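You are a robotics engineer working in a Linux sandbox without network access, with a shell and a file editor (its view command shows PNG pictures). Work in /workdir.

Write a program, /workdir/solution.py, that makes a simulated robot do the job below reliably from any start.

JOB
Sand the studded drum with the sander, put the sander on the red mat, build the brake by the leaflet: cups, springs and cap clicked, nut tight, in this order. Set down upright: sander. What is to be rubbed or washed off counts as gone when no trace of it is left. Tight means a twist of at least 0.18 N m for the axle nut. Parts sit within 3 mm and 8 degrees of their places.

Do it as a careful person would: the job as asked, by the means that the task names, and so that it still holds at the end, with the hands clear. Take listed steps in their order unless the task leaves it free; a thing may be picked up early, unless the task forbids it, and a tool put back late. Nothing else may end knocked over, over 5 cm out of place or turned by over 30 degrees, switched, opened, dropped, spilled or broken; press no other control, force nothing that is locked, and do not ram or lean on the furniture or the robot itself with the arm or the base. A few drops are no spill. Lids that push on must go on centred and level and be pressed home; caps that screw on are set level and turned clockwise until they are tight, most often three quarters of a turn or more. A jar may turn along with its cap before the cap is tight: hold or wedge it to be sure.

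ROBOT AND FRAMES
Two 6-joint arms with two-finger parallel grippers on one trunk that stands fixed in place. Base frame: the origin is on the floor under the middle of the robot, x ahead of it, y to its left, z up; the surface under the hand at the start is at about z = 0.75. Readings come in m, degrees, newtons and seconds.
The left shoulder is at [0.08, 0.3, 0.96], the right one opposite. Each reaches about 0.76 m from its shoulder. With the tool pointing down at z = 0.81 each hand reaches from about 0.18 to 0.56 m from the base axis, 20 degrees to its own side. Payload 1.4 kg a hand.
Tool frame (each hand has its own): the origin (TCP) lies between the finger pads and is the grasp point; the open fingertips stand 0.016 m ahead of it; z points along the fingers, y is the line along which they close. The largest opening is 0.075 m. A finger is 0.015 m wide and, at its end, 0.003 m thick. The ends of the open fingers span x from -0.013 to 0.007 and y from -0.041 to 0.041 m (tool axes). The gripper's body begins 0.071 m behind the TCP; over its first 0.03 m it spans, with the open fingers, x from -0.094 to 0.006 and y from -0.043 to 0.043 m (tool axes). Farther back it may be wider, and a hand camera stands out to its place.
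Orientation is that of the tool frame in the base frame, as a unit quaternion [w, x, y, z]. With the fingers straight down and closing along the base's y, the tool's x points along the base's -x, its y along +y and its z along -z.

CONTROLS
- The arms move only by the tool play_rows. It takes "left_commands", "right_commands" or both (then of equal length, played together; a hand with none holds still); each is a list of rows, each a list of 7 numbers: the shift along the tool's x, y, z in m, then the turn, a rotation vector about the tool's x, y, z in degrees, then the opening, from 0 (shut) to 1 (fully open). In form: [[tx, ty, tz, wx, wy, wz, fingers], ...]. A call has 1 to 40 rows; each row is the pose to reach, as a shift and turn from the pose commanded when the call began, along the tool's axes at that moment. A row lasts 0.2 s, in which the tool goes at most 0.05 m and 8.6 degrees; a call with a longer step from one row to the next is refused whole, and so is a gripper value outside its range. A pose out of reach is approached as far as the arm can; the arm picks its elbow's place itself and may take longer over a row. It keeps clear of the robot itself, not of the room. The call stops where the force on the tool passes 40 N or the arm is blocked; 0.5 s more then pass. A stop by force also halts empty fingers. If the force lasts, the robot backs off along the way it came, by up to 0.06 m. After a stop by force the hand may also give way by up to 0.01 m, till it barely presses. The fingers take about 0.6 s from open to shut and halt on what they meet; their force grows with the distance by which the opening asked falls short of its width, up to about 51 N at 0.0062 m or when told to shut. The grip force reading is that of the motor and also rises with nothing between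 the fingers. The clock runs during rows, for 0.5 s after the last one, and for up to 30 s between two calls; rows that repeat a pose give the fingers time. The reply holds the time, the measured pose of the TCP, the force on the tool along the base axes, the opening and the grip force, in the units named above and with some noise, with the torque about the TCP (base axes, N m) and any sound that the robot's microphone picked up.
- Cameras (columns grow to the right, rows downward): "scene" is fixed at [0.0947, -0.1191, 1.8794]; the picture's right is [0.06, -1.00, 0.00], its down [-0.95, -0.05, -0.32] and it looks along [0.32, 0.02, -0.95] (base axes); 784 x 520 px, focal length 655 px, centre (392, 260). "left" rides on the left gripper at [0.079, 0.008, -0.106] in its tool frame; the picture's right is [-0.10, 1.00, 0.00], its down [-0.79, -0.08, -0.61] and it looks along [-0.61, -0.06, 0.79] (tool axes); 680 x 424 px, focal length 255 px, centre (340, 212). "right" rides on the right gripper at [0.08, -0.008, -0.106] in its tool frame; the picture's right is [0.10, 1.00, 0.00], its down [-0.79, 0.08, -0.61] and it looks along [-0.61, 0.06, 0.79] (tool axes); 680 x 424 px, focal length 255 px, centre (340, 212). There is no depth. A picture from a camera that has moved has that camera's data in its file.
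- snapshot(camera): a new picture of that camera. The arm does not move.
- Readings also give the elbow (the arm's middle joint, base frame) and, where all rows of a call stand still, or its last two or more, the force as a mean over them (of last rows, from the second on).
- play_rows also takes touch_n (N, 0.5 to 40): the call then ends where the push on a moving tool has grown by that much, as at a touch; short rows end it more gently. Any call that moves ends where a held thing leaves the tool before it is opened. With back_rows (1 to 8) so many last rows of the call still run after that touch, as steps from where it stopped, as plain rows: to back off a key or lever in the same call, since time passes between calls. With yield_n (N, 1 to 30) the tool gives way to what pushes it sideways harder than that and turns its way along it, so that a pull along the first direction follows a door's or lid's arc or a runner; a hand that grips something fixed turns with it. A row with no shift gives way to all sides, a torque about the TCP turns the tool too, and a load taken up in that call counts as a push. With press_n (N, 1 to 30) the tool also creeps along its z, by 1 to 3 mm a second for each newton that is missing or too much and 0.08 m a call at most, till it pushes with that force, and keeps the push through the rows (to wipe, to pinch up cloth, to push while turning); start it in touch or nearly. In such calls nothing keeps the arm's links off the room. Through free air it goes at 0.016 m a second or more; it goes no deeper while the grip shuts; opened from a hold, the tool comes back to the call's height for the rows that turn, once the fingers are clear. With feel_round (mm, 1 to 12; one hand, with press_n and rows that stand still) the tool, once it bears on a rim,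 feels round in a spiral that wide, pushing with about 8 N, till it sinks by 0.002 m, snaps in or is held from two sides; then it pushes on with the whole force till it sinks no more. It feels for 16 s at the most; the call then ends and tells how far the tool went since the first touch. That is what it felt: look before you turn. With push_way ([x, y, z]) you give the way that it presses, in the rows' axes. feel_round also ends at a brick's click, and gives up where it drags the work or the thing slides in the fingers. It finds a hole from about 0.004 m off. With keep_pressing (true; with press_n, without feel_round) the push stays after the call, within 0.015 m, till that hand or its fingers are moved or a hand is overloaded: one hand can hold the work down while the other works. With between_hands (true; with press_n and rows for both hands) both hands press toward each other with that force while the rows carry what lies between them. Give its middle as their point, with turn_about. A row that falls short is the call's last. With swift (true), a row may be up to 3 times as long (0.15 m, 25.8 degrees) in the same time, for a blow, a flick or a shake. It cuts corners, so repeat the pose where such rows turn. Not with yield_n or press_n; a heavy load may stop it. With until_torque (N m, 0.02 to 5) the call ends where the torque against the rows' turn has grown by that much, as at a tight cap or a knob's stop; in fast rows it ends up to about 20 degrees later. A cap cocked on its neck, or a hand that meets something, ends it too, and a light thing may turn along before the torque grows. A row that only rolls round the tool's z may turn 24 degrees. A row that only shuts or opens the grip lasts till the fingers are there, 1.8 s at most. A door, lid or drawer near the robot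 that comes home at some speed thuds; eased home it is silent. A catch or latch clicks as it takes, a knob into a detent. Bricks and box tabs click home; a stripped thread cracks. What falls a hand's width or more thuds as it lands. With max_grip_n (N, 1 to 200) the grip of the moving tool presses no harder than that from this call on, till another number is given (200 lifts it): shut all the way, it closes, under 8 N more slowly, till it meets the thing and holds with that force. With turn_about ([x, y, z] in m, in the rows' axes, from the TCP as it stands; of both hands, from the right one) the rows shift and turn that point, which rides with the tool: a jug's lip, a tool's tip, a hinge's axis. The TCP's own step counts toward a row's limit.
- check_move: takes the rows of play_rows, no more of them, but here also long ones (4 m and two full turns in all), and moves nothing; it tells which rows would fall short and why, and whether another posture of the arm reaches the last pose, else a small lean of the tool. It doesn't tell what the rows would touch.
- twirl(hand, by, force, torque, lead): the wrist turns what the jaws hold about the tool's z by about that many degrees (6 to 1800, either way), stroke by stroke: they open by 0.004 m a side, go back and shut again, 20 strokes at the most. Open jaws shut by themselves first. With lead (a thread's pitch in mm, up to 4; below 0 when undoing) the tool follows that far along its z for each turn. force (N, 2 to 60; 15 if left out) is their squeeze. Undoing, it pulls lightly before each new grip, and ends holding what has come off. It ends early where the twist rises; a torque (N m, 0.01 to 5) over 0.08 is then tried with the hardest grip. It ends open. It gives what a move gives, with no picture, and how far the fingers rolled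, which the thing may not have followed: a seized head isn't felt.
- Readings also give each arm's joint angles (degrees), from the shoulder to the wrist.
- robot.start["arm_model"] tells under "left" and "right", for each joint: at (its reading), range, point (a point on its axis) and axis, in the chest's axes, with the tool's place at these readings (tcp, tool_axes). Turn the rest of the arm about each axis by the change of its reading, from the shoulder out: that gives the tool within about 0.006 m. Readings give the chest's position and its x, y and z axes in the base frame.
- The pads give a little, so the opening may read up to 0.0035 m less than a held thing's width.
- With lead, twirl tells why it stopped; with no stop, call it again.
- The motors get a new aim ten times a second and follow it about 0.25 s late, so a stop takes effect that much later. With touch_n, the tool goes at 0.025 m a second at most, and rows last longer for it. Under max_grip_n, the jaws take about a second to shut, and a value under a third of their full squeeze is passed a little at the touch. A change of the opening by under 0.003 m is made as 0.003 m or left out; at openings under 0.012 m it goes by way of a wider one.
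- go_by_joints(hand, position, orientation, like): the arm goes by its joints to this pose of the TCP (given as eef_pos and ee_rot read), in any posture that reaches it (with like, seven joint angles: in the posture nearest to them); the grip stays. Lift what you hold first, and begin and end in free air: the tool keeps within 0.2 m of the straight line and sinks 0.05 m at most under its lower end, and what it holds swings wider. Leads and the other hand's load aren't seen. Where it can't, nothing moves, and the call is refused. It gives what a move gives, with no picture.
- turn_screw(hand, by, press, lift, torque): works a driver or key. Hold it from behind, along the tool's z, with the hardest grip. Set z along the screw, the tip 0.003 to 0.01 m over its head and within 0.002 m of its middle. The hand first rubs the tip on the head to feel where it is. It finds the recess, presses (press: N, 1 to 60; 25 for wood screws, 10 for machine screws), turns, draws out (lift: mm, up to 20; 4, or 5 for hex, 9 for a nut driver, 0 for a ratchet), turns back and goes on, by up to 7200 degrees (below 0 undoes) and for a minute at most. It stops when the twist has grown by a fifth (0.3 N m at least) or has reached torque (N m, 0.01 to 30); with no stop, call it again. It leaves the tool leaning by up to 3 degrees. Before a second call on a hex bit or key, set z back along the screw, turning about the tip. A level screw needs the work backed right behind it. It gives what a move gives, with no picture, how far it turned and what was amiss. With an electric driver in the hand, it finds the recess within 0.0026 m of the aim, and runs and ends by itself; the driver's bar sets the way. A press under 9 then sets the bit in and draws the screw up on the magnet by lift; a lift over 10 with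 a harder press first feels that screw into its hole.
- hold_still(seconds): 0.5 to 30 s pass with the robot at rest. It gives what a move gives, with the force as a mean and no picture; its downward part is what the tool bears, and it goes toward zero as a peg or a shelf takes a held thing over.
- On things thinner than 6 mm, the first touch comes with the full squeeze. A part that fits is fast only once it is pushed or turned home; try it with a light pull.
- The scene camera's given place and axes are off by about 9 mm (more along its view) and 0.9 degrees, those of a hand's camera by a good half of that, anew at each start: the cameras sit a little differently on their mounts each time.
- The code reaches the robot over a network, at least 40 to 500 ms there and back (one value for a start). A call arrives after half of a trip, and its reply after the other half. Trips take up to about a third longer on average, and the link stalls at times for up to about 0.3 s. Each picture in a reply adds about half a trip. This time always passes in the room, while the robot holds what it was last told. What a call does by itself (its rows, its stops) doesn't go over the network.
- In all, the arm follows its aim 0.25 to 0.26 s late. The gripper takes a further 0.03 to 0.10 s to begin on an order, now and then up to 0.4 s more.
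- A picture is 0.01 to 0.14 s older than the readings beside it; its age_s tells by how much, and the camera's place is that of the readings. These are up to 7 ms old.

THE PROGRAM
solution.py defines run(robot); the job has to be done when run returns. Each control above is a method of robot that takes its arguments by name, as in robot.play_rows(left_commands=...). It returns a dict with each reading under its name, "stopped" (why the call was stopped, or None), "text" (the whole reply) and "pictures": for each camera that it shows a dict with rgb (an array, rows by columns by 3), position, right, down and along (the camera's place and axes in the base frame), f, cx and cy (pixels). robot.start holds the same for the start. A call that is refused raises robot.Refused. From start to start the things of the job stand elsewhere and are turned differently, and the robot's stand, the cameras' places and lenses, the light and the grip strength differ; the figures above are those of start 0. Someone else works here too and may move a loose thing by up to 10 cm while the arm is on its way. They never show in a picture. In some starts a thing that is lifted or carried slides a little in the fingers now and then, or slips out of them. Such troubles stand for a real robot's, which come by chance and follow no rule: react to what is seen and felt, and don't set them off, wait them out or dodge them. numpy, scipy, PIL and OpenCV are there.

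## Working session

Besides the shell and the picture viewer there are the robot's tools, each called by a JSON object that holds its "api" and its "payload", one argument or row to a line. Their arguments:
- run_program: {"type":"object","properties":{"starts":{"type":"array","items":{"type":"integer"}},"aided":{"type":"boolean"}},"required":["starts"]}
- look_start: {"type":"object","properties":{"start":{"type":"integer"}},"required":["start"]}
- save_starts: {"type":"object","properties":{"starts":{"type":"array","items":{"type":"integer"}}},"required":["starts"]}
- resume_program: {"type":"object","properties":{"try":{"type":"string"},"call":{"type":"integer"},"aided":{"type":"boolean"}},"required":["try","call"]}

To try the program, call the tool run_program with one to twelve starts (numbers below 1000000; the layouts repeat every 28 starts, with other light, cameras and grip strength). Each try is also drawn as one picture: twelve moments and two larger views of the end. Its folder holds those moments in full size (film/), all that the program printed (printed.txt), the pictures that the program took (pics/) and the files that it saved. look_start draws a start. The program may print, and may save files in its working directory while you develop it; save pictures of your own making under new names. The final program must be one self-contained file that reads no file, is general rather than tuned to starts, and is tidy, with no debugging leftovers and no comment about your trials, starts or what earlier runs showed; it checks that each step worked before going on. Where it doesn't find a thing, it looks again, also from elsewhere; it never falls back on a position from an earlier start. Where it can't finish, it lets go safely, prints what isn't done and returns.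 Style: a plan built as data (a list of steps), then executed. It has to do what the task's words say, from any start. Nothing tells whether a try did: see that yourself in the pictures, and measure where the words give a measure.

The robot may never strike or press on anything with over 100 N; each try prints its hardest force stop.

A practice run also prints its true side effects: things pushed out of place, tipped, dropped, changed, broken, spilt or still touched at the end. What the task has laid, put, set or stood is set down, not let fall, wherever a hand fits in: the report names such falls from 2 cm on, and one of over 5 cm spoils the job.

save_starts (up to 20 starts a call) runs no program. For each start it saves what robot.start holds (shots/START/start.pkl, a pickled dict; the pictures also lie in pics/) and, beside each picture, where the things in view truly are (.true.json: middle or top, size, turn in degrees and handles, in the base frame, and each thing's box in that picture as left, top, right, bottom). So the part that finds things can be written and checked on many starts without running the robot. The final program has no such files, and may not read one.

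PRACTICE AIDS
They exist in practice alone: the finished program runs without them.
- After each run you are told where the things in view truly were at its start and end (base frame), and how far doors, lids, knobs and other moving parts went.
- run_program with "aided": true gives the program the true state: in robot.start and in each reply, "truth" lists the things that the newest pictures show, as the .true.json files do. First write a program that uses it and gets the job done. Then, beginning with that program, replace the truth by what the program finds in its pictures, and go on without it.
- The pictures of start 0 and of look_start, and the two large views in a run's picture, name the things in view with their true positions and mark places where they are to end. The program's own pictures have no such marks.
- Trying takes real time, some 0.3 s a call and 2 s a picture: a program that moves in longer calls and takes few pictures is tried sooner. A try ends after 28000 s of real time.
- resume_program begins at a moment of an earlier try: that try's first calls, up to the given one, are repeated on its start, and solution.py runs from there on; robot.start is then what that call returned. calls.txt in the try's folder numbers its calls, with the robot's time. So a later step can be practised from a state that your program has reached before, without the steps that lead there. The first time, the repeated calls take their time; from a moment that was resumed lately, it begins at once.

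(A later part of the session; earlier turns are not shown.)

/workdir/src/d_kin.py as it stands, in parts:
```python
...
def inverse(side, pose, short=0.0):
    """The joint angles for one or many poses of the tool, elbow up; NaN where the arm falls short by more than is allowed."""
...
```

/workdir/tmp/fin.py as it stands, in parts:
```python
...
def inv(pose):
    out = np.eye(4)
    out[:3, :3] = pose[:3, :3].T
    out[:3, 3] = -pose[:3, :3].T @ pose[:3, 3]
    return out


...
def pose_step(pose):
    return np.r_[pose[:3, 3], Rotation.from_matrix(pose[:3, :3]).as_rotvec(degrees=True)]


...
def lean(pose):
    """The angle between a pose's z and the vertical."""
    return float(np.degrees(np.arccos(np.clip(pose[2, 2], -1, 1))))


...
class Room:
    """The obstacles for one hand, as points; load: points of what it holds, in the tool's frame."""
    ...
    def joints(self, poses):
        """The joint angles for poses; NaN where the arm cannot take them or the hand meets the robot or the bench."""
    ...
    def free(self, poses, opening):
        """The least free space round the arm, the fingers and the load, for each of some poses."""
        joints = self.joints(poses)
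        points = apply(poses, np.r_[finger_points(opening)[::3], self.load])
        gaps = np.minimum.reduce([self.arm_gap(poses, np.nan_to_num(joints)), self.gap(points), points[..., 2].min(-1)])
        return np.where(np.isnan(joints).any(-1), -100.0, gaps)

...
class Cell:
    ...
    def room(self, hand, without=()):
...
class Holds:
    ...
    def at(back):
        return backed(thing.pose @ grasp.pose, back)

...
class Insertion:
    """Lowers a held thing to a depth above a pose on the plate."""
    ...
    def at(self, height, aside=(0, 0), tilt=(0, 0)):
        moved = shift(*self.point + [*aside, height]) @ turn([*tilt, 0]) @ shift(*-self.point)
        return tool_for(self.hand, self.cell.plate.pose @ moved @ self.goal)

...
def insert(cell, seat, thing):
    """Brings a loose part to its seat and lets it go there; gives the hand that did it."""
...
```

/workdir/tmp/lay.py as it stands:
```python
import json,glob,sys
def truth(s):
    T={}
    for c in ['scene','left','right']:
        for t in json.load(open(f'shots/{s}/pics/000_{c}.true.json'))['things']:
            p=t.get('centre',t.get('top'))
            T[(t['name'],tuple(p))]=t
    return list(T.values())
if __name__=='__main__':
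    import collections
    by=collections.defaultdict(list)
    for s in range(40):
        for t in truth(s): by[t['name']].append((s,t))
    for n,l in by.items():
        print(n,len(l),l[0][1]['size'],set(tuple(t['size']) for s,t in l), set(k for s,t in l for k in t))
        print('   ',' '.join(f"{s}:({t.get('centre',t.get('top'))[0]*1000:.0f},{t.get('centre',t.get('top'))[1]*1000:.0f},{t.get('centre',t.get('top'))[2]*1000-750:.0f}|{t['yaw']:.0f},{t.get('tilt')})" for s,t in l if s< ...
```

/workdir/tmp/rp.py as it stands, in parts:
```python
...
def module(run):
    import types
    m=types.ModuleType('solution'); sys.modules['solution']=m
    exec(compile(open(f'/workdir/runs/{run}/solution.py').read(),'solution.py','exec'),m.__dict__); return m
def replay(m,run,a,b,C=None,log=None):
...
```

```bash
cd /workdir && cat src/h_room.py; tmp/lg 075_110 250 345 "" 190 | tail -60
```

```text
# ---------------------------------------------------------------------------------------------
# Room: what stands in the arms' way, and ways round it.
# ---------------------------------------------------------------------------------------------


def cloud(faces, spacing=3.0):
    """Points all over some triangles."""
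    counts = np.ceil(np.linalg.norm(faces - np.roll(faces, 1, 1), axis=2).max(1) / spacing + 1e-6).astype(int)
    points = []
    for n in np.unique(counts):
        shares = np.array([(i, j, n - i - j) for i in range(n + 1) for j in range(n + 1 - i)]) / n
        points.append((shares @ faces[counts == n]).reshape(-1, 3))
    points = np.concatenate(points)
    return points[np.unique(np.round(points / spacing * 1.2).astype(int), axis=0, return_index=True)[1]]


FINGER_CLOUDS = {s: np.r_[cloud(shape.faces[shape.faces[..., 2].min(1) > -4], 2.2), cloud(shape.faces, 7)]
                 for s, shape in FINGERS.items()}
FINGER_CORNERS = np.unique(FINGERS[1].faces.reshape(-1, 3), axis=0)
HAND_BALLS = np.array([(x, y, -86, 15) for x in np.linspace(-81, -7, 6) for y in np.linspace(-30, 30, 5)]
                      + [(x, y, -62, 9) for x in np.linspace(-72, -3, 6) for y in (-25, 25)]
                      + [(-44, y, z, 38) for y, z in ((-12, -115), (12, -115), (0, -140), (0, -166))]
                      + [(x, 0, -114, 14) for x in (10, 30, 50)] + [(84, y, -112, 24) for y in (-8, 8)], float)
ALL_ROUND = unit(cloud(prism(box(-1, 1, -1, 1), -1, 1, GREY).faces, 0.6))
ARM_RADIUS, WAY_MARGIN = 42.0, 18.0
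PLATFORM = np.array([168.0, 132.0])   # x of the front edge and z of the top of the robot's own stand


def finger_points(opening):
    return np.concatenate([points + [0, s * opening / 2, 0] for s, points in FINGER_CLOUDS.items()])


def finger_height(poses, opening):
    """How high the fingers' lowest point is over the bench."""
    up = poses[..., 2, :3].copy()
    up[..., 1] = -np.abs(up[..., 1])
    return (up @ FINGER_CORNERS.T).min(-1) + up[..., 1] * opening / 2 + poses[..., 2, 3]


def way_back(pose):
    """The way back from a pose of the tool: as upright as the jaws allow."""
    closing = pose[..., :3, 1]
    return unit(UP - closing * closing[..., 2:])


def backed(pose, distance):
    moved = pose.copy()
    moved[..., :3, 3] += way_back(pose) * distance
    return moved


def strain(joints):
    """The cost of a posture: near the arm's full stretch, near a joint's end, or far twisted."""
    room = np.minimum(joints - JOINT_RANGE[0], JOINT_RANGE[1] - joints)
    ends = (np.clip(1 - room / [20, 20, 35, 20, 20, 15], 0, 1) ** 2).sum(-1) * 3
    return np.nan_to_num(ends + np.abs(joints[..., 4] - 90) / 90 + np.abs(joints[..., 5]) / 150, nan=np.inf, posinf=np.inf)


class Room:
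    """The obstacles for one hand, as points; load: points of what it holds, in the tool's frame."""

    def __init__(self, hand, points, load=np.zeros((0, 3))):
        self.side, self.load, self.shunned = hand.side, load, hand.shunned
        self.unfoot, self.error = inv(hand.foot(hand.belief.mean)), hand.error(hand.belief.mean)
        self.tree = cKDTree(points, balanced_tree=False, compact_nodes=True)

    def gap(self, points, radii=0.0, far=20.0):
        bound = far + np.max(radii)
        distances = self.tree.query(points, eps=0.05, distance_upper_bound=bound)[0]
        return (distances.clip(0, bound) - radii).min(-1, initial=far)

    def joints(self, poses):
        """The joint angles for poses; NaN where the arm cannot take them or the hand meets the robot or the bench."""
        joints = inverse(self.side, self.unfoot @ poses)
        both = np.stack([joints, joints - self.error])
        fits = np.asarray(((both > JOINT_RANGE[0] + 2) & (both < JOINT_RANGE[1] - 2)).all((0, -1)))
        centres, radii = apply(poses[fits], HAND_BALLS[:, :3]), HAND_BALLS[:, 3]
        stand = np.linalg.norm(np.maximum(centres[..., ::2] - PLATFORM, 0), axis=-1)
        foot = np.linalg.norm(np.maximum(centres - shoulder(self.side), [-np.inf, -np.inf, 0]), axis=-1) - 108
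        fits[fits] = (np.minimum.reduce([stand, foot, centres[..., 2] + 8]) - radii).min(-1) > 3
        return np.where(fits[..., None], joints, np.nan)

    def arm_gap(self, poses, joints):
        elbow, wrist, swing = (link[..., :3, 3] for link in link_poses(self.side, joints)[2:5])
        centres = np.concatenate([np.linspace(elbow, wrist, 8), np.linspace(wrist, swing, 3)[1:]])
        return np.minimum(self.gap(np.moveaxis(centres, 0, -2), ARM_RADIUS),
                          self.gap(apply(poses, HAND_BALLS[:, :3]), HAND_BALLS[:, 3]))

    def free(self, poses, opening):
        """The least free space round the arm, the fingers and the load, for each of some poses."""
        joints = self.joints(poses)
        points = apply(poses, np.r_[finger_points(opening)[::3], self.load])
        gaps = np.minimum.reduce([self.arm_gap(poses, np.nan_to_num(joints)), self.gap(points), points[..., 2].min(-1)])
        return np.where(np.isnan(joints).any(-1), -100.0, gaps)

    def bounds(self, poses, opening, rise=0.0):
        """What speaks against the tool's being at poses, and some way above them, as far as the arm and the bench go."""
        height = finger_height(poses, opening)
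        costs, open_ones = np.full(height.shape, np.inf), (height > -0.6) & (poses[..., 2, 2] < -0.1)
        costs[open_ones] = strain(self.joints(poses[open_ones])) + np.clip(1 - height[open_ones] / 1.5, 0, None) / 2
        open_ones = costs < np.inf
        costs[open_ones] += np.where(np.isnan(self.joints(backed(poses[open_ones], 25))).any(-1), np.inf, 0)
        if rise:
            costs[open_ones] = np.maximum(costs[open_ones], strain(self.joints(shift(z=rise) @ poses[open_ones])))
        return costs

    def crowding(self, pose, opening):
        """What speaks against a pose, and the way to it, for the things around."""
        arm = self.arm_gap(pose, self.joints(pose))
        if arm < 3:
            return np.inf
        fingers = self.gap(apply(np.stack([pose, backed(pose, 10)]), finger_points(opening)), far=6).min()
        likeness = sum(np.exp(-np.square(pose_step(inv(other) @ pose) / [30, 30, 30, 15, 15, 15]).sum()) for other in self.shunned)
        return np.inf if fingers < 1.4 else 2 * max(1 - arm / 15, 0) + 2 * max(1 - fingers / 5, 0) + 2 * likeness

    def raised(self, pose, height, opening=None):
        """The pose at no less than a height, moved aside as far as the arm and, given an opening, the room need."""
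        asides = np.r_[[[0, 0]], *(ring(radius, 8) for radius in (15, 35, 60, 100, 140))]
        outward = rz(heading(pose[:3, 3] - shoulder(self.side)))
        poses = np.repeat(pose[None], len(asides), 0)
        poses[:, :3, 3] += apply(outward, np.c_[asides, np.full(len(asides), max(height - pose[2, 3], 0))])
        costs = np.linalg.norm(asides, axis=1) + np.where(np.isnan(self.joints(poses)).any(1), np.inf, 0)
        near = np.argsort(costs, kind="stable")[:17]
        if opening is not None and costs[near[0]] < np.inf:
            costs[near] -= 4 * self.free(poses[near], opening)
        return poses[near[costs[near].argmin()]] if costs[near[0]] < np.inf else pose

    def clear_of(self, pose, distance):
        """The pose drawn back from a grasp by a distance, or by as much of it as the arm can."""
        poses = np.array([backed(pose, share * distance) for share in (1, 0.85, 0.7, 0.5, 0.3, 0)])
        return poses[np.isnan(self.joints(poses)).any(1).argmin()]

    def stretch(self, first, second):
        """Poses between two, evenly spread in the joints."""
        ends = inverse(self.side, self.unfoot @ np.stack([first, second]))
        if np.isnan(ends).any():
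            return second[None]
        count = int(max(row_count(first, second, 20), np.abs(ends[1] - ends[0]).max() / 5)) + 1
        return inv(self.unfoot) @ forward(self.side, np.linspace(*ends, count + 1)[1:])

    def way(self, start, goal, opening):
        """Poses that lead to a goal, as low as the room allows; None if there is no way."""
        ends = np.stack([start, goal])
        spaces = self.free(ends, opening)
        if spaces[1] < -5:
            return None
        best, least = None, -15.0
        for height in [None, *np.arange(ends[:, 2, 3].min() + 25, 380, 25)]:
            stops = [start, goal] if height is None else [start, *(self.raised(end, height, opening) for end in ends), goal]
            poses = np.concatenate([self.stretch(*pair) for pair in itertools.pairwise(stops)])
            distances = np.linalg.norm(poses[:, None, :3, 3] - ends[:, :3, 3], axis=2)
            needed = np.where(spaces > -100, spaces - 3 + 0.25 * distances, np.where(distances < 30, -100, WAY_MARGIN))
            gaps = self.free(poses, opening)
            spare = (gaps - needed.min(1).clip(None, WAY_MARGIN)).min()
            if spare >= 0:
                return poses
            if spare > least + 1 and gaps.min() > min(spaces.min() - 2, 3):
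                best, least = poses, spare
        LOG("NARROW", least, spaces)
        return best
[261] look l plate:0.56/437 right shoe:0.66/430 f0.67 s2.7 
[266] sink [0 0.] 3.0 [-1.2 0.7 -1.2] [0.1 0.2 -0 ] [-2.6 3.7 2.8] T[544,-19,60]/-90/1 
[270] look l plate:0.56/415 right shoe:0.61/442 f0.82 s2.6 
[270] sits [-0.5 0.1 0.1] 0.1 T[545,-19,59]/-90/0
[270] saved before 5 270
[270] STEP 5 lay the left shoe on its pins t 639.5 cpu 59.8
[270] route left shoe 0.1 1 l50@[479 359 14]:0.2 l50@[545 23 60]:-0.0
[271] moved l 36 1.1 5.5
[272] look l left shoe:0.64/348 f0.82 s1.1 
[274] look l left shoe:0.66/384 f0.78 s1.1 
[278] took left shoe left off [0.5 0.1 -0 0.1 0.2 -0.3] opening 4.8 [-1.6 -0.4 -0.1]
[280] slip? left shoe 0.71 0.71 [-0.1 -0 0.2 -0.1 -0.4 -0.6] [-0.1 -0 0.2 -0.1 -0.4 -0.6]
[280] look l left shoe:0.71/320 f0.73 s1.2 
[280] route left shoe -0.0 1 l1@[475 358 47]:0.0 l1@[545 23 60]:-0.0
[281] moved l 18 0.5 6.0
[282] slip? left shoe 0.68 0.67 [-0.2 0 0.3 -0.1 -0.3 -0.7] [-0.2 0 0.3 -0.1 -0.3 -0.7]
[282] look l plate:0.54/349 left shoe:0.68/320 f0.73 s2.0 
[285] slip? left shoe 0.69 0.68 [-0.3 0.1 0.3 -0.1 -0.1 -0.7] [-0.3 0.1 0.4 -0.1 -0.1 -0.7]
[285] look l plate:0.53/325 left shoe:0.68/322 f0.72 s2.6 
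[290] sink [0 0.] 3.0 [-1.7 0.4 0.5] [0.1 0.4 0.1] [0.6 -0.3 2.4] T[544,59,60]/90/179 
[294] look l plate:0.47/450 left shoe:0.64/345 f0.82 s3.6 
[294] sits [-0.3 -0.7 -0.1] 0.3 T[545,59,59]/90/180
[294] saved before 6 294
[294] STEP 6 click the right cup on t 676.7 cpu 63.6
[294] route cup 4.2 129 r36@[306 328 0]:1.3 r36@[545 -33 62]:2.9
[295] moved l 30 0.8 9.3
[297] moved r 51 0.8 2.6
[298] look r cup:0.76/120 f0.72 s1.9 
[300] look r cup:0.72/122 f0.68 s2.0 
[306] took cup right off [0.3 0.2 -0.7 -0.1 0.4 -0 ] opening 15.7 [0.1 1.8 0.2]
[308] slip? cup 0.70 0.74 [-0.8 -0.1 1.6 -0.1 1.2 -0 ] [0.3 0.2 2.1 -0.5 6.5 0.1]
[308] look r cup:0.70/125 f0.74 s3.9 
[308] route cup 3.0 58 r1@[307 325 34]:0.0 r1@[545 -33 62]:3.0
[309] moved r 35 1.3 10.4
[310] slip? cup 0.70 0.70 [-1.1 0.1 1 -0.2 2.4 0 ] [-2.6 0.1 1 -1 3.3 0.1]
[310] look r plate:0.51/381 cup:0.71/125 f0.73 s3.1 
[313] slip? cup 0.65 0.73 [-1.2 0.1 1.1 -1.3 2.3 0.1] [-1.4 0.1 -5 -4.4 5.6 0.4]
[313] look r plate:0.55/322 cup:0.73/92 f0.75 s2.8 
[318] sink [-0 4.] 3.0 [0.4 4.3 2.2] [-0.5 0 -0.1] [-0.7 -1.3 5.9] T[546,-31,76]/-124/6 
[322] look r plate:0.55/397 cup:0.52/96 f0.61 s4.8 
[322] sits [-2.2 -0.2 5.1] 3.0 T[553,-9,51]/124/180
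[322] choose 0.8 right 152.0
[323] moved r 16 0.5 3.3
[324] look r plate:0.48/460 cup:0.31/117 f0.53 s4.5 BAD
[326] look r plate:0.47/462 cup:0.31/114 f0.51 s4.8 BAD
[328] on [-3.2 5.5 5 ]
[329] bear 14 [-1.1 0.5 1.1] [-2.3 -2 -6.4]
[330] bear 20 [-7.3 -2.9 1.1] [-2.4 -1.9 -6.8]
[331] bear 25 [-7.7 -4.2 4.4] [-2.5 -1.6 -6.6]
[332] bear 30 [-1.7 0.5 5.8] [-2.4 -2 -6.6]
[335] look r plate:0.46/502 cup:0.35/95 f0.47 s3.1 BAD
[336] moved r 7 0.3 1.8
[337] look r plate:0.51/555 cup:0.46/109 f0.52 s5.8 
[338] moved r 15 0.2 1.0
[339] look r plate:0.47/402 cup:0.31/104 f0.55 s2.1 BAD
[340] moved r 12 0.5 2.2
[341] look r plate:0.54/509 cup:0.48/103 f0.57 s2.1 
[341] sits [-5.2 5 -3.5] 24.6 T[553,-9,51]/124/180
[341] FAILED click the right cup on the cup sat askew fit:3071 press_home:3043 check_seat:3011
[344] FAILED click the right cup on the cup is out of reach fit:3070 insert:3016 fetch:1825 tug:1726 best_hold:1579
```

```bash
cd /workdir && cat tmp/t3.py; cat tmp/rp.py; cat tmp/off.py; tmp/lg 075_111 160 176 "" 190; grep -E "saved|CHECK" runs/075_start111/log.txt
```

```text
from vw import *
import pickle as pk
def state(run,n):
    class U(pk.Unpickler):
        def persistent_load(s,p): return PLAN[p[1]].seat if p[0]=='S' else globals()[p[1]].grasps[0] if p[0]=='G' else globals()[p[1]]
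        def find_class(s,m,n): return globals()[n] if n in globals() and not m.startswith('numpy') and isinstance(globals()[n],type) else super().find_class(m,n)
    return U(open(f'runs/{run}/state_{n}.pkl','rb')).load()
if __name__=='__main__':
  V,tr=views('061_start14',36,43); t0=time.time(); P=shift(551.7,123.2)
  S=Search(P,WORK_AREA,V,[NS(kind=PLATE,pose=P)]); m,k,p=S.find([LEAFLET]); print(m,pose_step(inv(P)@p),S.last,time.time()-t0)
  for run,st,a,b,place in (('061_start6',399,439,447,(0,0,0)),('061_start21',406,539,548,(577,117,0)),('061_start25',355,580,588,(569,172,0))):
    cell=state(run,st); V,tr=views(run,a,b); t0=time.time()
    sp=[t for t in cell.things if t.kind is SPRING]; 
    T=[(p[:3,3].round(),) for k,p in tr if k is SPRING]
    if not any(place): place=[q[0] for q in T if q[0][2]<30][0]*[1,1,0]
    others=[t for t in cell.things if t.kind is not SPRING]+[max(sp,key=lambda t:-min(np.linalg.norm(t.pose[:2,3]-q[0][:2]) for q in T))]
    m,k,p=Search(cell.plate.pose,WORK_AREA,V,others).find([SPRING]); print(run,len(V),m,p[:3,3],time.time()-t0)
    R=Rummage(np.array(place),V,others,'spring'); m,k,p=R.find([SPRING]); print(m,apply(p,k.middle),heading(p[:,0]),lean(p),R.last,T,time.time()-t0)
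"""replay a recorded run with its own code; hook(ns,cell,hand,things,picture,n,truth) is called before each look"""
import pickle,sys,glob,os,numpy as np,cv2,copy
from types import SimpleNamespace as NS
class Done(BaseException): pass
def load_calls(run):
    out=[]
    with open(f'/workdir/runs/{run}/calls.pkl','rb') as f:
        while True:
            try: c=pickle.load(f)
            except Exception: break
            if c[0] not in('overlay','view'): out.append(c)
    return out
def unp(r):
    if isinstance(r,dict) and r.get('pictures'):
        r=dict(r); r['pictures']={k:{**v,'rgb':cv2.imdecode(v['png'],1)} for k,v in r['pictures'].items()}
    return r
class Replay:
    class Refused(Exception): pass
    def __init__(s,C,n,end): s.C=C; s.n=n; s.end=end; s.truth=None
    def note(s,*a): pass
    def __getattr__(s,name):
        def call(**kw):
            s.n+=1
            if s.n>s.end or s.n>=len(s.C): raise Done('end')
            nm,_,r=s.C[s.n]
            if nm!=name: raise Done(f'mismatch at {s.n}: {nm} vs {name}')
            if isinstance(r,str): raise s.Refused(r)
            if r.get('truth'): s.truth=r['truth']
            return unp(r)
        return call
def module(run):
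    import types
    m=types.ModuleType('solution'); sys.modules['solution']=m
    exec(compile(open(f'/workdir/runs/{run}/solution.py').read(),'solution.py','exec'),m.__dict__); return m
def replay(m,run,a,b,C=None,log=None):
    C=C or load_calls(run)
    n=max(k for k in (int(f.split('_')[-1][:-4]) for f in glob.glob(f'/workdir/runs/{run}/state_*.pkl')) if k<=a)
    robot=Replay(C,n,b); m._DBG['robot']=robot; m._DBG['log']=log or open(os.devnull,'w')
    cell=m.load_state(robot,f'/workdir/runs/{run}/state_{n}.pkl')
    try:
        for k in range(cell.step,18): m.carry_out(cell,m.PLAN[k])
    except Done as e:
        if 'mis' in str(e): print(run,e)
    except m.Failed as e: pass
    return cell
from tools import *
import tools
exec(open('tmp/harness.py').read(),globals())
from types import SimpleNamespace as NS
from lay import truth
import re
LEAF=json.load(open('tmp/leaflets.json')) if os.path.exists('tmp/leaflets.json') else {}
def offline(s):
    d=pickle.load(open(f'shots/{s}/start.pkl','rb')); cell=Cell(NS(start=d)); cell.d=d
    for t in truth(s)+(truth(s+28) if s<12 else truth(s-28) if s>=28 else []):
        K,P=truth_pose(t)
        if K and not any(o.kind is K and np.linalg.norm((o.pose-P)[:3,3])<9 for o in cell.things): cell.add(K,P,[.5,.5,.3,.01,.01,.5])
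    W=next(t for t in cell.things if t.kind is WASHER).pose@rz(90); W[2,3]=0
    cell.plate=cell.add(PLATE,W@shift(180,35),[.5]*3+[.01]*3)
    for K,p in FIXTURES.items(): cell.add(K,cell.plate.pose@p,[1]*6)
    if str(s%28) in LEAF: x,y,a=LEAF[str(s%28)]; cell.add(LEAFLET,cell.plate.pose@shift(x,y)@rz(a),[1]*6)
    for h in cell.hands: h.measured=True
    return cell
LOG=lambda *a: print(*[f'{x:.1f}' if isinstance(x,float) else x for x in a],flush=True)

tools.LOG=LOG
[162] look r sander:0.74/158 f0.82 s1.9 
[162] saved before 3 162
[162] STEP 3 set the cylinder in its pocket t 208.7 cpu 54.1
[162] route cylinder 4.0 8 l40@[404 218 0]:2.4 l40@[651 121 46]:1.7
[163] moved r 21 0.6 2.3
[164] moved l 21 1.2 5.9
[165] look l cylinder:0.57/160 f0.81 s0.7 
[167] look l cylinder:0.52/161 f0.80 s5.7 BAD
[167] look l cylinder:0.57/161 f0.80 s1.0 
[171] took cylinder left off [-2 2.6 0.4 -0.2 -0.9 0.1] opening 20.9 [-1.2 -0.8 1.1]
[173] slip? cylinder 0.75 0.75 [-3 0 -0.2 -1.4 -0.3 0.1] [-3 0 -0.3 -1.6 -0.5 0.2]
[173] look l cylinder:0.75/114 f0.79 s2.2 
[173] route cylinder 5.5 7 l0@[407 218 34]:3.8 l0@[651 121 46]:1.7
[173] FAILED set the cylinder in its pocket no free way for the left hand fit:3070 insert:3018 run:2001 enter:1952 approach:1928 travel:1425 move:1431
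[175] route cylinder 0.6 6 l1@[403 217 32]:0.0 l1@[386 353 0]:0.6
[176] moved l 14 0.7 4.8
[73] saved before 1 73
[73] CHECK [-0.4  0.8  0.1] 3 2 1 4 4 5 0 2 6 2 1 spring!8/102 1 1 1 2
[149] saved before 2 149
[162] saved before 3 162
```

```bash
cd /workdir && tmp/lg 075_109 305 420 "FAILED|route|END|took|HEARD|down|choose|tug|roll|STEP" 210 | head -50; grep -E "saved|CHECK" runs/075_start109/log.txt | tail -2
```

```text
[306] took cup left off [-0.7 1 0.6 -0 -0.3 0.3] opening 15.8 [1 1.2 2.5]
[308] route cup 3.7 190 l1@[328 24 35]:0.0 l1@[329 25 0]:-0.1 l18@[329 25 0]:-0.1 l18@[539 229 62]:1.9
[313] down [-1.8 1.7 -1 ] [-0.5 0.5 5.7]
[317] route cup 2.3 163 l18@[327 27 0]:0.4 l18@[539 229 62]:2.0
[326] took cup left off [1 -0.3 -0.4 0.1 0.3 -0 ] opening 15.8 [-0.8 -1.2 -0.1]
[328] route cup 1.9 53 l1@[328 27 36]:0.0 l1@[539 229 62]:1.9
[336] HEARD snap
[341] STEP 8 click the far spring in t 804.0 cpu 78.6
[341] choose 2.2 left 149.0
[354] took spring left off [-0.2 0.1 -0.8 0.1 0.1 -0.3] opening 0.0 [-5.4 -0.7 6.8]
[354] tug [-26.9 -29.6 0 ] 0
[357] FAILED click the far spring in the spring was out of reach and has been drawn nearer fit:3070 insert:3016 fetch:1819 tug:1738
[365] roll -144 7.0 -2.8 T[715,361,4]/-156/72
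[365] choose 1.1 left 109.9
[373] took spring left off [-0.9 -5.2 -1.2 1.5 -0.2 0.1] opening 8.4 [-2 0.5 6.5]
[373] tug [-54.7 -5.8 0 ] 27.0
[376] FAILED click the far spring in the spring was out of reach and has been drawn nearer fit:3070 insert:3016 fetch:1819 tug:1738
[384] roll 48 6.1 1.2 T[706,368,7]/-161/120
[384] roll 168 6.4 -2.9 T[706,368,7]/-161/120
[384] roll 162 4.1 -1.5 T[706,368,7]/-161/120
[384] roll 42 5.7 1.9 T[706,368,7]/-161/120
[384] roll -168 1.5 -2.0 T[706,368,7]/-161/120
[384] roll 150 2.1 -2.0 T[706,368,7]/-161/120
[384] choose 0.7 left 68.2
[395] took spring left off [-0.4 -0.9 -1.6 0.1 0.1 -0.2] opening 9.6 [-2.9 -0.5 5.7]
[395] tug [-54.6 -6.5 0 ] 22.0
[398] FAILED click the far spring in the spring was out of reach and has been drawn nearer fit:3070 insert:3016 fetch:1819 tug:1738
[406] roll 60 7.0 -1.7 T[693,398,8]/-131/130
[406] roll 150 6.9 -2.3 T[693,398,8]/-131/130
[406] roll 42 7.0 1.5 T[693,398,8]/-131/130
[406] roll -168 6.4 2.4 T[693,398,8]/-131/130
[406] choose inf left 122.7
[406] FAILED click the far spring in the spring is out of reach fit:3070 insert:3016 fetch:1819 tug:1726 best_hold:1579
[412] roll 60 6.9 -2.4 T[693,398,8]/-131/130
[412] roll 156 6.8 -2.8 T[693,398,8]/-131/130
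[412] roll 48 7.0 -0.9 T[693,398,8]/-131/130
[412] roll -174 6.1 -0.5 T[693,398,8]/-131/130
[412] choose inf left 122.7
[412] FAILED click the far spring in the spring is out of reach fit:3070 insert:3016 fetch:1819 tug:1726 best_hold:1579
[418] roll 60 7.0 -2.4 T[693,398,8]/-131/130
[418] roll 156 6.9 -2.8 T[693,398,8]/-131/130
[418] roll 48 7.0 -1.3 T[693,398,8]/-131/130
[418] roll -174 6.1 -0.7 T[693,398,8]/-131/130
[418] choose inf left 122.7
[418] FAILED click the far spring in the spring is out of reach fit:3070 insert:3016 fetch:1819 tug:1726 best_hold:1579
[279] saved before 7 279
[341] saved before 8 341
```

```bash
cd /workdir && tmp/lg 075_109 341 410 "look" 100 | awk '{printf "%s ", $1}'; python tmp/ov.py 075_start109 344,346,367,369,387,389,400,404 "cols=4,size=380"
```

```text
[341] [343] [345] [361] [363] [365] [367] [369] [380] [382] [384] [386] [388] [402] [404] [406] [408] [410] 
```

```bash
cd /workdir && python tmp/ov.py 075_start109 343,345,367,369,386,388,402,406 "cols=4,size=400"
```

```text
(no output)
```

View /workdir/tmp/m1.png

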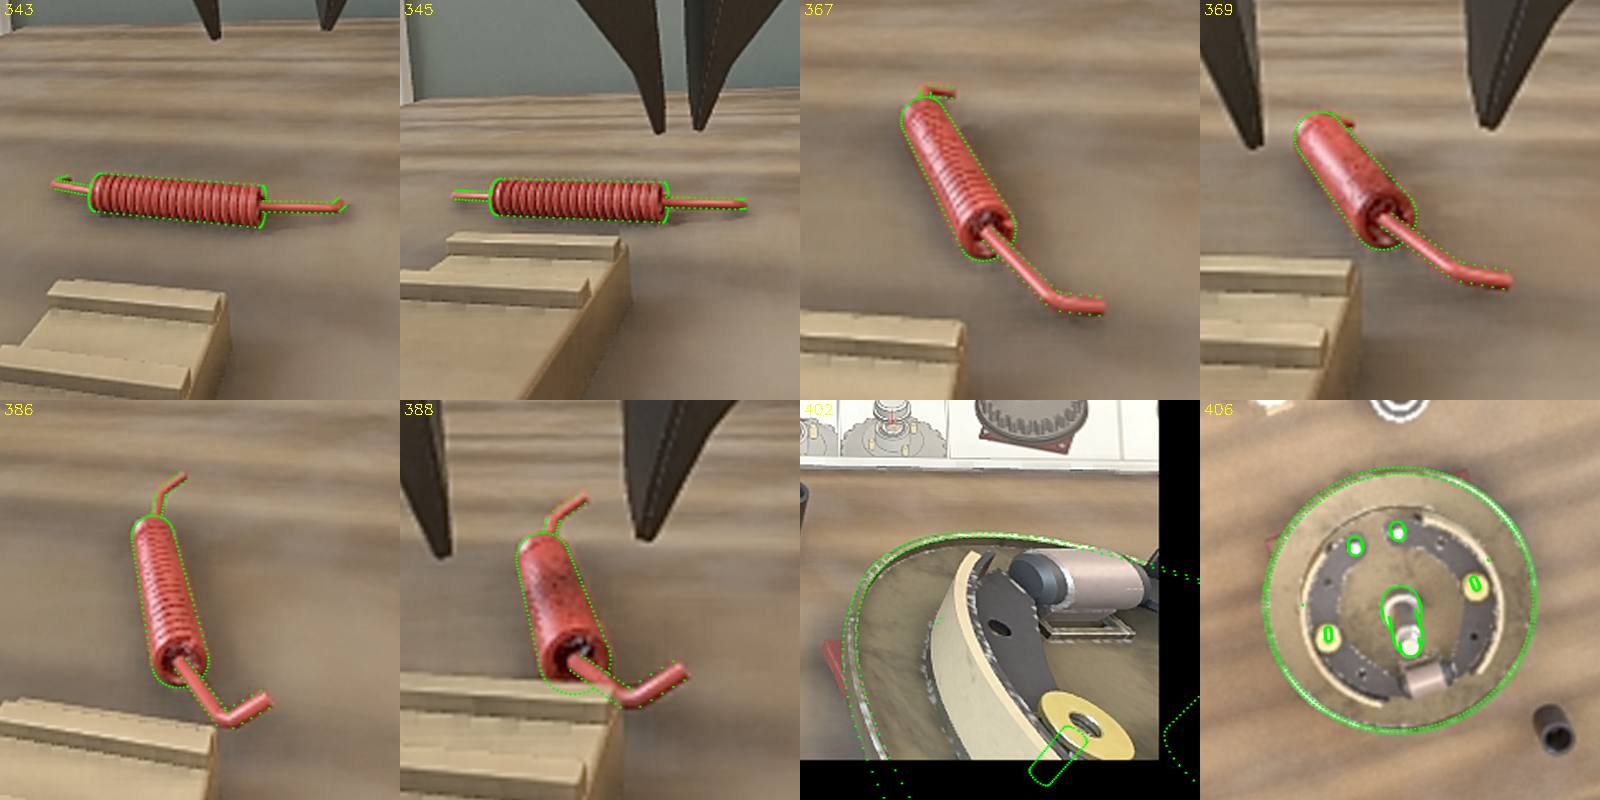

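```bash
cd /workdir && cat > tmp/t90.py <<'EOF'
import sys; sys.path.insert(0,'tmp')
import rp,numpy as np
m=rp.module('075_start111')
def dbg(self,start,goal,opening):
    ends=np.stack([start,goal]); sp=self.free(ends,opening); print('spaces',sp,goal[:3,3],m.lean(goal), m.inverse(self.side,self.unfoot@goal), self.error)
    return W(self,start,goal,opening)
W=m.Room.way; m.Room.way=dbg
A=m.Insertion.approach
def ap(s):
    r=s.cell.room(s.hand)
    for h in (0,10,20,24.2,30): print(h,s.at(h)[:3,3],m.inverse('left',r.unfoot@s.at(h)), r.joints(s.at(h)))
    print(m.pose_step(m.inv(s.hand.grasp.pose)@m.inv(s.thing.pose)@s.hand.pose))
    return A(s)
m.Insertion.approach=ap
rp.replay(m,'075_start111',162,174)
EOF
OMP_NUM_THREADS=1 python tmp/t90.py; cat src/d_kin.py | sed -n 30,75p; cat src/f_parts.py | grep -n -i -A3 "rack"
```

```text
spaces [20. 20.] [ 260. -580.  220.] 152.0 [-53.78   0.48 109.22  42.9   91.07   0.81] [-0.35  0.71  0.26 -0.4  -0.93 -0.4 ]
spaces [20. 20.] [379.81 217.14  74.42] 143.41120062230536 [ -5.65  14.24 147.86  -6.82  62.85  97.36] [-0.56  0.79 -0.15  1.04 -1.52 -1.25]
0 [647.54 127.32  75.8 ] [ 5.11   nan   nan   nan 60.03 95.85] [nan nan nan nan nan nan]
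10 [647.54 127.32  85.8 ] [ 5.11   nan   nan   nan 60.03 95.85] [nan nan nan nan nan nan]
20 [647.54 127.32  95.8 ] [ 5.11   nan   nan   nan 60.03 95.85] [nan nan nan nan nan nan]
24.2 [647.54 127.32 100.  ] [ 5.11   nan   nan   nan 60.03 95.85] [nan nan nan nan nan nan]
30 [647.54 127.32 105.8 ] [ 5.1    nan   nan   nan 60.03 95.85] [nan nan nan nan nan nan]
[-0.62 -2.24 -1.93 -8.    1.14 -4.59]
spaces [  20. -100.] [647.54 127.32 100.  ] 146.61886087882408 [ 5.11   nan   nan   nan 60.03 95.85] [-0.7   0.8  -0.2   0.99 -1.13 -1.43]
set the wheel cylinder in its pocket: no free way for the left hand

def inverse(side, pose, short=0.0):
    """The joint angles for one or many poses of the tool, elbow up; NaN where the arm falls short by more than is allowed."""
    s = SIDES[side]
    x, y, z = np.moveaxis(pose[..., :3, 3] - pose[..., :3, :3] @ TCP_FROM_WRIST - shoulder(side), -1, 0)
    base = angle_of(x, y)
    local = rz(-base) @ pose
    pitch = angle_of(local[..., 2, 2], local[..., 0, 2]) % 360
    local = ry(-pitch) @ local
    swing = angle_of(local[..., 2, 2], -local[..., 1, 2])
    local = rx(-swing) @ local
    roll = angle_of(local[..., 0, 0], local[..., 1, 0])
    out = np.hypot(x, y) - 20 - WRIST * np.sin(np.radians(pitch))
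    up = z - WRIST * np.cos(np.radians(pitch))
    span = np.hypot(out, up)
    cosine = (span.clip(20, FULL_STRETCH) ** 2 - UPPER_ARM ** 2 - FOREARM ** 2) / (2 * UPPER_ARM * FOREARM)
    bend = np.arccos(np.where(span < FULL_STRETCH + short, cosine, np.nan))
    upper = angle_of(up, out) - angle_of(UPPER_ARM + FOREARM * cosine, FOREARM * np.sin(bend))
    elbow = np.degrees(bend) + FOREARM_BEND
    return np.stack([-s * base, upper, elbow, pitch - upper - elbow, 90 - s * swing, -s * roll], -1)


def screws(side, links):
    """Columns: the motion, in the base's axes, for one degree of each joint."""
    s = SIDES[side]
    axes = np.array([link[:3, k] * sign for link, k, sign in zip(links, (2, 1, 1, 1, 0, 2), (-s, 1, 1, 1, -s, -s))])
    return np.c_[np.radians(np.cross([link[:3, 3] for link in links[:6]], axes)), axes].T


def joint_torques(side, joints, force, point, torque=(0.0, 0.0, 0.0)):
    """What a force (N) at a point of the tool and a torque (N m) come to at the joints."""
    moment = np.cross(point, force) / 1000 + torque
    return screws(side, link_poses(side, joints)).T @ np.r_[np.degrees(force) / 1000, moment]


def weight_torques(side, joints):
    links = link_poses(side, joints)
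    motions, torques = screws(side, links), np.zeros(6)
    for k, (mass, centre) in LINK_MASSES.items():
        force = -9.81 * mass * UP
        torques[:k + 1] += motions[:, :k + 1].T @ np.r_[np.degrees(force), np.cross(apply(links[k], centre), force)] / 1000
    return torques


64:RACK_SHAPE = joined(prism(box(-45, 45, -16, 16), 0, 10.7, CREAM),
65-                    *(prism(box(x - 2, x + 2, -16, 16), 10.7, 14, CREAM, marks=(0, 2)) for x in (-38, -22, 22, 38)))
66-STAND_SHAPE = lathe([(0, 0, 0), (30, 0, 0), (30, 3, 0), (11, 3, 0), (11, 12, 0), (0, 12, 0)], CREAM)
67-LEAFLET_SHAPE = (prism([(-96, 0), (-94, 0), (55, 265), (53, 265)], -210, 210, WHITE, marks=(1, 1), spacing=6)
```

```bash
cd /workdir && grep -H -A2 "slip?" runs/07[0-5]_*/log.txt | grep -v "^--" | sed 's/runs.//; s/.log.txt//; s/wheel cyl/cyl/; s/left shoe/lshoe/; s/right shoe/rshoe/' | awk '/slip\?/{p=($5-$4>0.045)?3:0} p>0{print; p--}' | sed -E 's/  */ /g; s/\.0,/,/g; s/\. / /g' | cut -c1-170; cat tmp/slips.py | head -30
```

```text
075_start100:[207] slip? cylinder 0.66 0.71 [-1.5 0.2 0.1 0.4 -0.4 1.1] [ 0.1 -0.1 -1.2 0.4 6.9 -0.6]
075_start100-[207] look l plate:0.61/529 cylinder:0.66/160 f0.84 s4.4 
075_start100-[207] T ('wheel ', [599, 70, 71], -90, 1)
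075_start100:[238] slip? cylinder 0.63 0.70 [-3.4 0.4 0.2 1.2 -1.1 1.9] [-0.6 0.1 -2.2 1 10.4 0.3]
075_start100-[238] look l plate:0.61/514 cylinder:0.70/118 f0.84 s6.0 
075_start100-[238] T ('wheel ', [599, 66, 64], -91, 1)
075_start100:[269] slip? cylinder 0.69 0.75 [ 0.9 -0.3 -1.9 3 5.5 0.5] [ 1.5 -0.2 -0.2 3.2 -1.1 1.4]
075_start100-[269] look l cylinder:0.69/141 f0.82 s1.3 
075_start100-[269] T ('wheel ', [334, -54, 32], -60, 4)
075_start100:[544] slip? spring 0.71 0.76 [-0.4 0.5 -0.4 -3.9 -0.5 1.8] [ 0.7 0.5 -0.7 -7.8 -0.5 2 ]
075_start100-[544] look l spring:0.71/79 f0.82 s2.3 
075_start100-[544] T ('return', [619, 194, 38], -29, 106)
075_start100:[1183] slip? nut 0.64 0.71 [ 1 -0 -0.2 -0.2 0.4 -0 ] [-0.8 0 -1.1 -1.2 12 0.4]
075_start100-[1183] look r drum:0.59/258 nut:0.63/87 f0.76 s2.3 
075_start100-[1183] T ('studde', [545, 70, 91], 47, 0) ('axle n', [546, 70, 177], 30, 2)
075_start100:[1188] slip? nut 0.61 0.66 [ 1.6 -0.1 -0.3 -0.2 0.9 0.2] [ 0.1 -0 -1.2 -0.7 12.8 0.6]
075_start100-[1188] look r drum:0.59/252 nut:0.61/87 f0.76 s2.2 
075_start100-[1188] T ('studde', [545, 70, 91], 47, 0) ('axle n', [546, 70, 171], 30, 1)
075_start101:[260] slip? cylinder 0.70 0.78 [-1.4 0.4 1.3 0.7 -5.2 1.1] [ 0 0 -0.6 1.1 -0.5 -0.2]
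075_start101-[260] look l cylinder:0.69/129 f0.81 s3.2 
075_start101-[260] T ('wheel ', [392, 24, 46], 146, 1)
075_start101:[283] slip? cylinder 0.66 0.71 [ 0.3 0.1 0.6 -1.5 -0.3 -0.1] [ 0.9 0 0.2 -1.6 1.4 -0.2]
075_start101-[283] look l plate:0.66/582 cylinder:0.65/164 f0.84 s2.6 
075_start101-[283] T ('wheel ', [600, -27, 76], 90, 2)
075_start101:[288] slip? cylinder 0.64 0.72 [-0.4 0.1 0.5 -1.4 -0.8 -0.3] [-2.9 0.2 -0.3 -2.1 0.5 -1 ]
075_start101-[288] look l plate:0.62/527 cylinder:0.68/154 f0.84 s2.3 
075_start101-[288] T ('wheel ', [600, -31, 68], 90, 1)
075_start101:[481] slip? cup 0.72 0.78 [ 1.6 0.1 -0.4 0.5 9.1 -0.2] [-4.2 0.1 2.6 1.2 12.8 -0.3]
075_start101-[481] look r plate:0.63/364 cup:0.72/126 f0.75 s4.9 
075_start101-[481] T ('hold-d', [546, -92, 86], -136, 8)
075_start101:[548] slip? cup 0.75 0.80 [-0.8 0 1.6 -0.1 2.1 0 ] [-2.1 0 1.8 0 1.5 -0 ]
075_start101-[548] look r plate:0.52/293 cup:0.75/60 f0.83 s5.5 
075_start101-[548] T ('hold-d', [545, 27, 75], 152, 1)
075_start102:[122] slip? sander 0.70 0.75 [ 0.7 -0.2 1 -0.2 6.7 1.7] [ 0 -0.2 1.6 -0.8 8.6 1 ]
075_start102-[122] look r drum:0.73/196 sander:0.70/158 f0.75 s7.2 BAD
075_start102-[122] T ('sander', [430, -34, 84], -30, 44) ('studde', [487, -128, 48], 3, 0)
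075_start103:[164] slip? sander 0.61 0.76 [ 3.1 0 1.9 1.1 -5.4 1.2] [ 3.3 -0.1 2.2 0.5 -12.5 0.1]
075_start103-[164] look r drum:0.10/167 sander:0.76/158 f0.82 s2.9 BAD
075_start103-[164] T ('sander', [631, -315, 88], 83, 15) ('studde', [522, -241, 48], 69, 0)
075_start103:[196] slip? cylinder 0.65 0.71 [-0.6 0.1 0.9 -0.4 0.2 -0.4] [ 2.5 -0 0.5 -1.5 -0.9 0.2]
075_start103-[196] look l cylinder:0.65/136 f0.82 s1.4 
075_start103-[196] T ('wheel ', [511, 29, 75], 151, 1)
075_start103:[304] slip? cup 0.74 0.82 [1.4 0.2 1.2 0.1 5 0 ] [ 0.9 0.2 -1.1 0.9 3.6 -0 ]
075_start103-[304] look r plate:0.65/291 cup:0.81/88 f0.65 s6.8 
075_start103-[304] T ('hold-d', [542, 17, 76], 78, 1)
075_start104:[157] slip? cylinder 0.67 0.72 [-1.4 0 0.6 0.5 2.3 -0.1] [-3.9 -0 -2.8 1 11.8 -0.6]
075_start104-[157] look l plate:0.62/589 cylinder:0.67/166 f0.83 s2.8 
075_start104-[157] T ('wheel ', [546, -81, 74], 91, 2)
075_start104:[161] slip? cylinder 0.67 0.72 [-1.6 0.1 0.5 0.5 2.7 -0.1] [-3.3 0.1 -1 0.8 6.6 -0.5]
075_start104-[161] look l plate:0.60/522 cylinder:0.67/164 f0.84 s2.5 
075_start104-[161] T ('wheel ', [550, -80, 62], 91, 2)
075_start104:[353] slip? spring 0.72 0.79 [ 0.2 -0.2 0.6 -1.1 -0.2 0.9] [ 1.8 0.2 -0.1 -11 -0.5 0.4]
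075_start104-[353] look l spring:0.72/86 f0.82 s1.6 
075_start104-[353] T ('return', [557, 60, 39], 135, 90)
075_start104:[357] slip? spring 0.71 0.77 [ 0.2 -0.2 0.5 -1.4 -0.7 0.8] [ 2.4 0.2 -0.4 -9.2 -0.4 0.4]
075_start104-[357] roll -36 3.3 2.7 T[503, 182, 39]/149/76
075_start104-[357] look l spring:0.71/86 f0.81 s1.2 
075_start104:[889] slip? nut 0.69 0.74 [-0.3 0.3 0.4 0.2 1.7 0.7] [-2 0.1 -0.7 0.8 12.6 0.6]
075_start104-[889] look r drum:0.57/279 nut:0.70/92 f0.76 s2.1 
075_start104-[889] T ('studde', [495, -80, 91], 111, 0) ('axle n', [490, -83, 181], 30, 1)
075_start104:[892] slip? nut 0.69 0.74 [-1.1 0.3 0.7 -0.1 2.5 0.8] [-2 0.1 -0.6 0.8 12.6 0.7]
075_start104-[892] look r drum:0.60/258 nut:0.69/93 f0.79 s1.4 
075_start104-[892] T ('studde', [495, -80, 91], 111, 0) ('axle n', [493, -83, 167], 29, 2)
075_start110:[180] slip? cylinder 0.59 0.68 [ 0.6 -0.1 0.7 0.8 0.2 -0.4] [-3.6 0.4 -2 1.6 5.7 2.3]
075_start110-[180] look l plate:0.59/573 cylinder:0.69/124 f0.81 s3.5 
075_start110-[180] T ('wheel ', [603, 23, 72], -89, 3)
075_start110:[313] slip? cup 0.65 0.73 [-1.2 0.1 1.1 -1.3 2.3 0.1] [-1.4 0.1 -5 -4.4 5.6 0.4]
075_start110-[313] look r plate:0.55/322 cup:0.73/92 f0.75 s2.8 
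075_start110-[313] T ('hold-d', [546, -33, 80], -124, 3)
import sys,glob,pickle,re; sys.path.insert(0,'tmp')
import numpy as np
def calls(d):
    import os
    if not os.path.exists(d+'/calls.pkl'): return
    f=open(d+'/calls.pkl','rb')
    while True:
        try: yield pickle.load(f)
        except Exception: return
for d in sorted(glob.glob('runs/0*')):
    if int(d[5:8])<int(sys.argv[1]): continue
    k=0; last={}; pend=None; grip_t={}
    try: C=calls(d)
    except Exception: continue
    for n,kw,r in C:
        if n in('overlay','view','start') or not isinstance(r,dict):
            k+= n not in ('overlay','view','start'); continue
        k+=1
        for s in ('left','right'):
            c=kw.get(s+'_commands')
            if c and c[-1][6]==0 and s not in grip_t: grip_t[s]=(r['clock'],np.array(r[s+'_eef_pos']),k,r[s+'_opening'])
            if c and c[-1][6]>0: grip_t.pop(s,None)
        if 'left the tool' in str(r.get('stopped')):
            s='left' if kw.get('left_commands') else 'right'; p=np.array(r[s+'_eef_pos']); g=grip_t.get(s)
            print(d[5:],k,s[0],'dt %.1f'%(r['clock']-g[0]) if g else '', 'w %.0f'%(g[3]*1000) if g else '','moved',((p-g[1])*1000).round().astype(int) if g else '','z',round(p[2]*1000-750),r.get('heard'))
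```

```bash
cd /workdir && python tmp/ov.py 075_start110 308,310,313,322,324,341 "cols=3,size=420"
```

```text
(no output)
```

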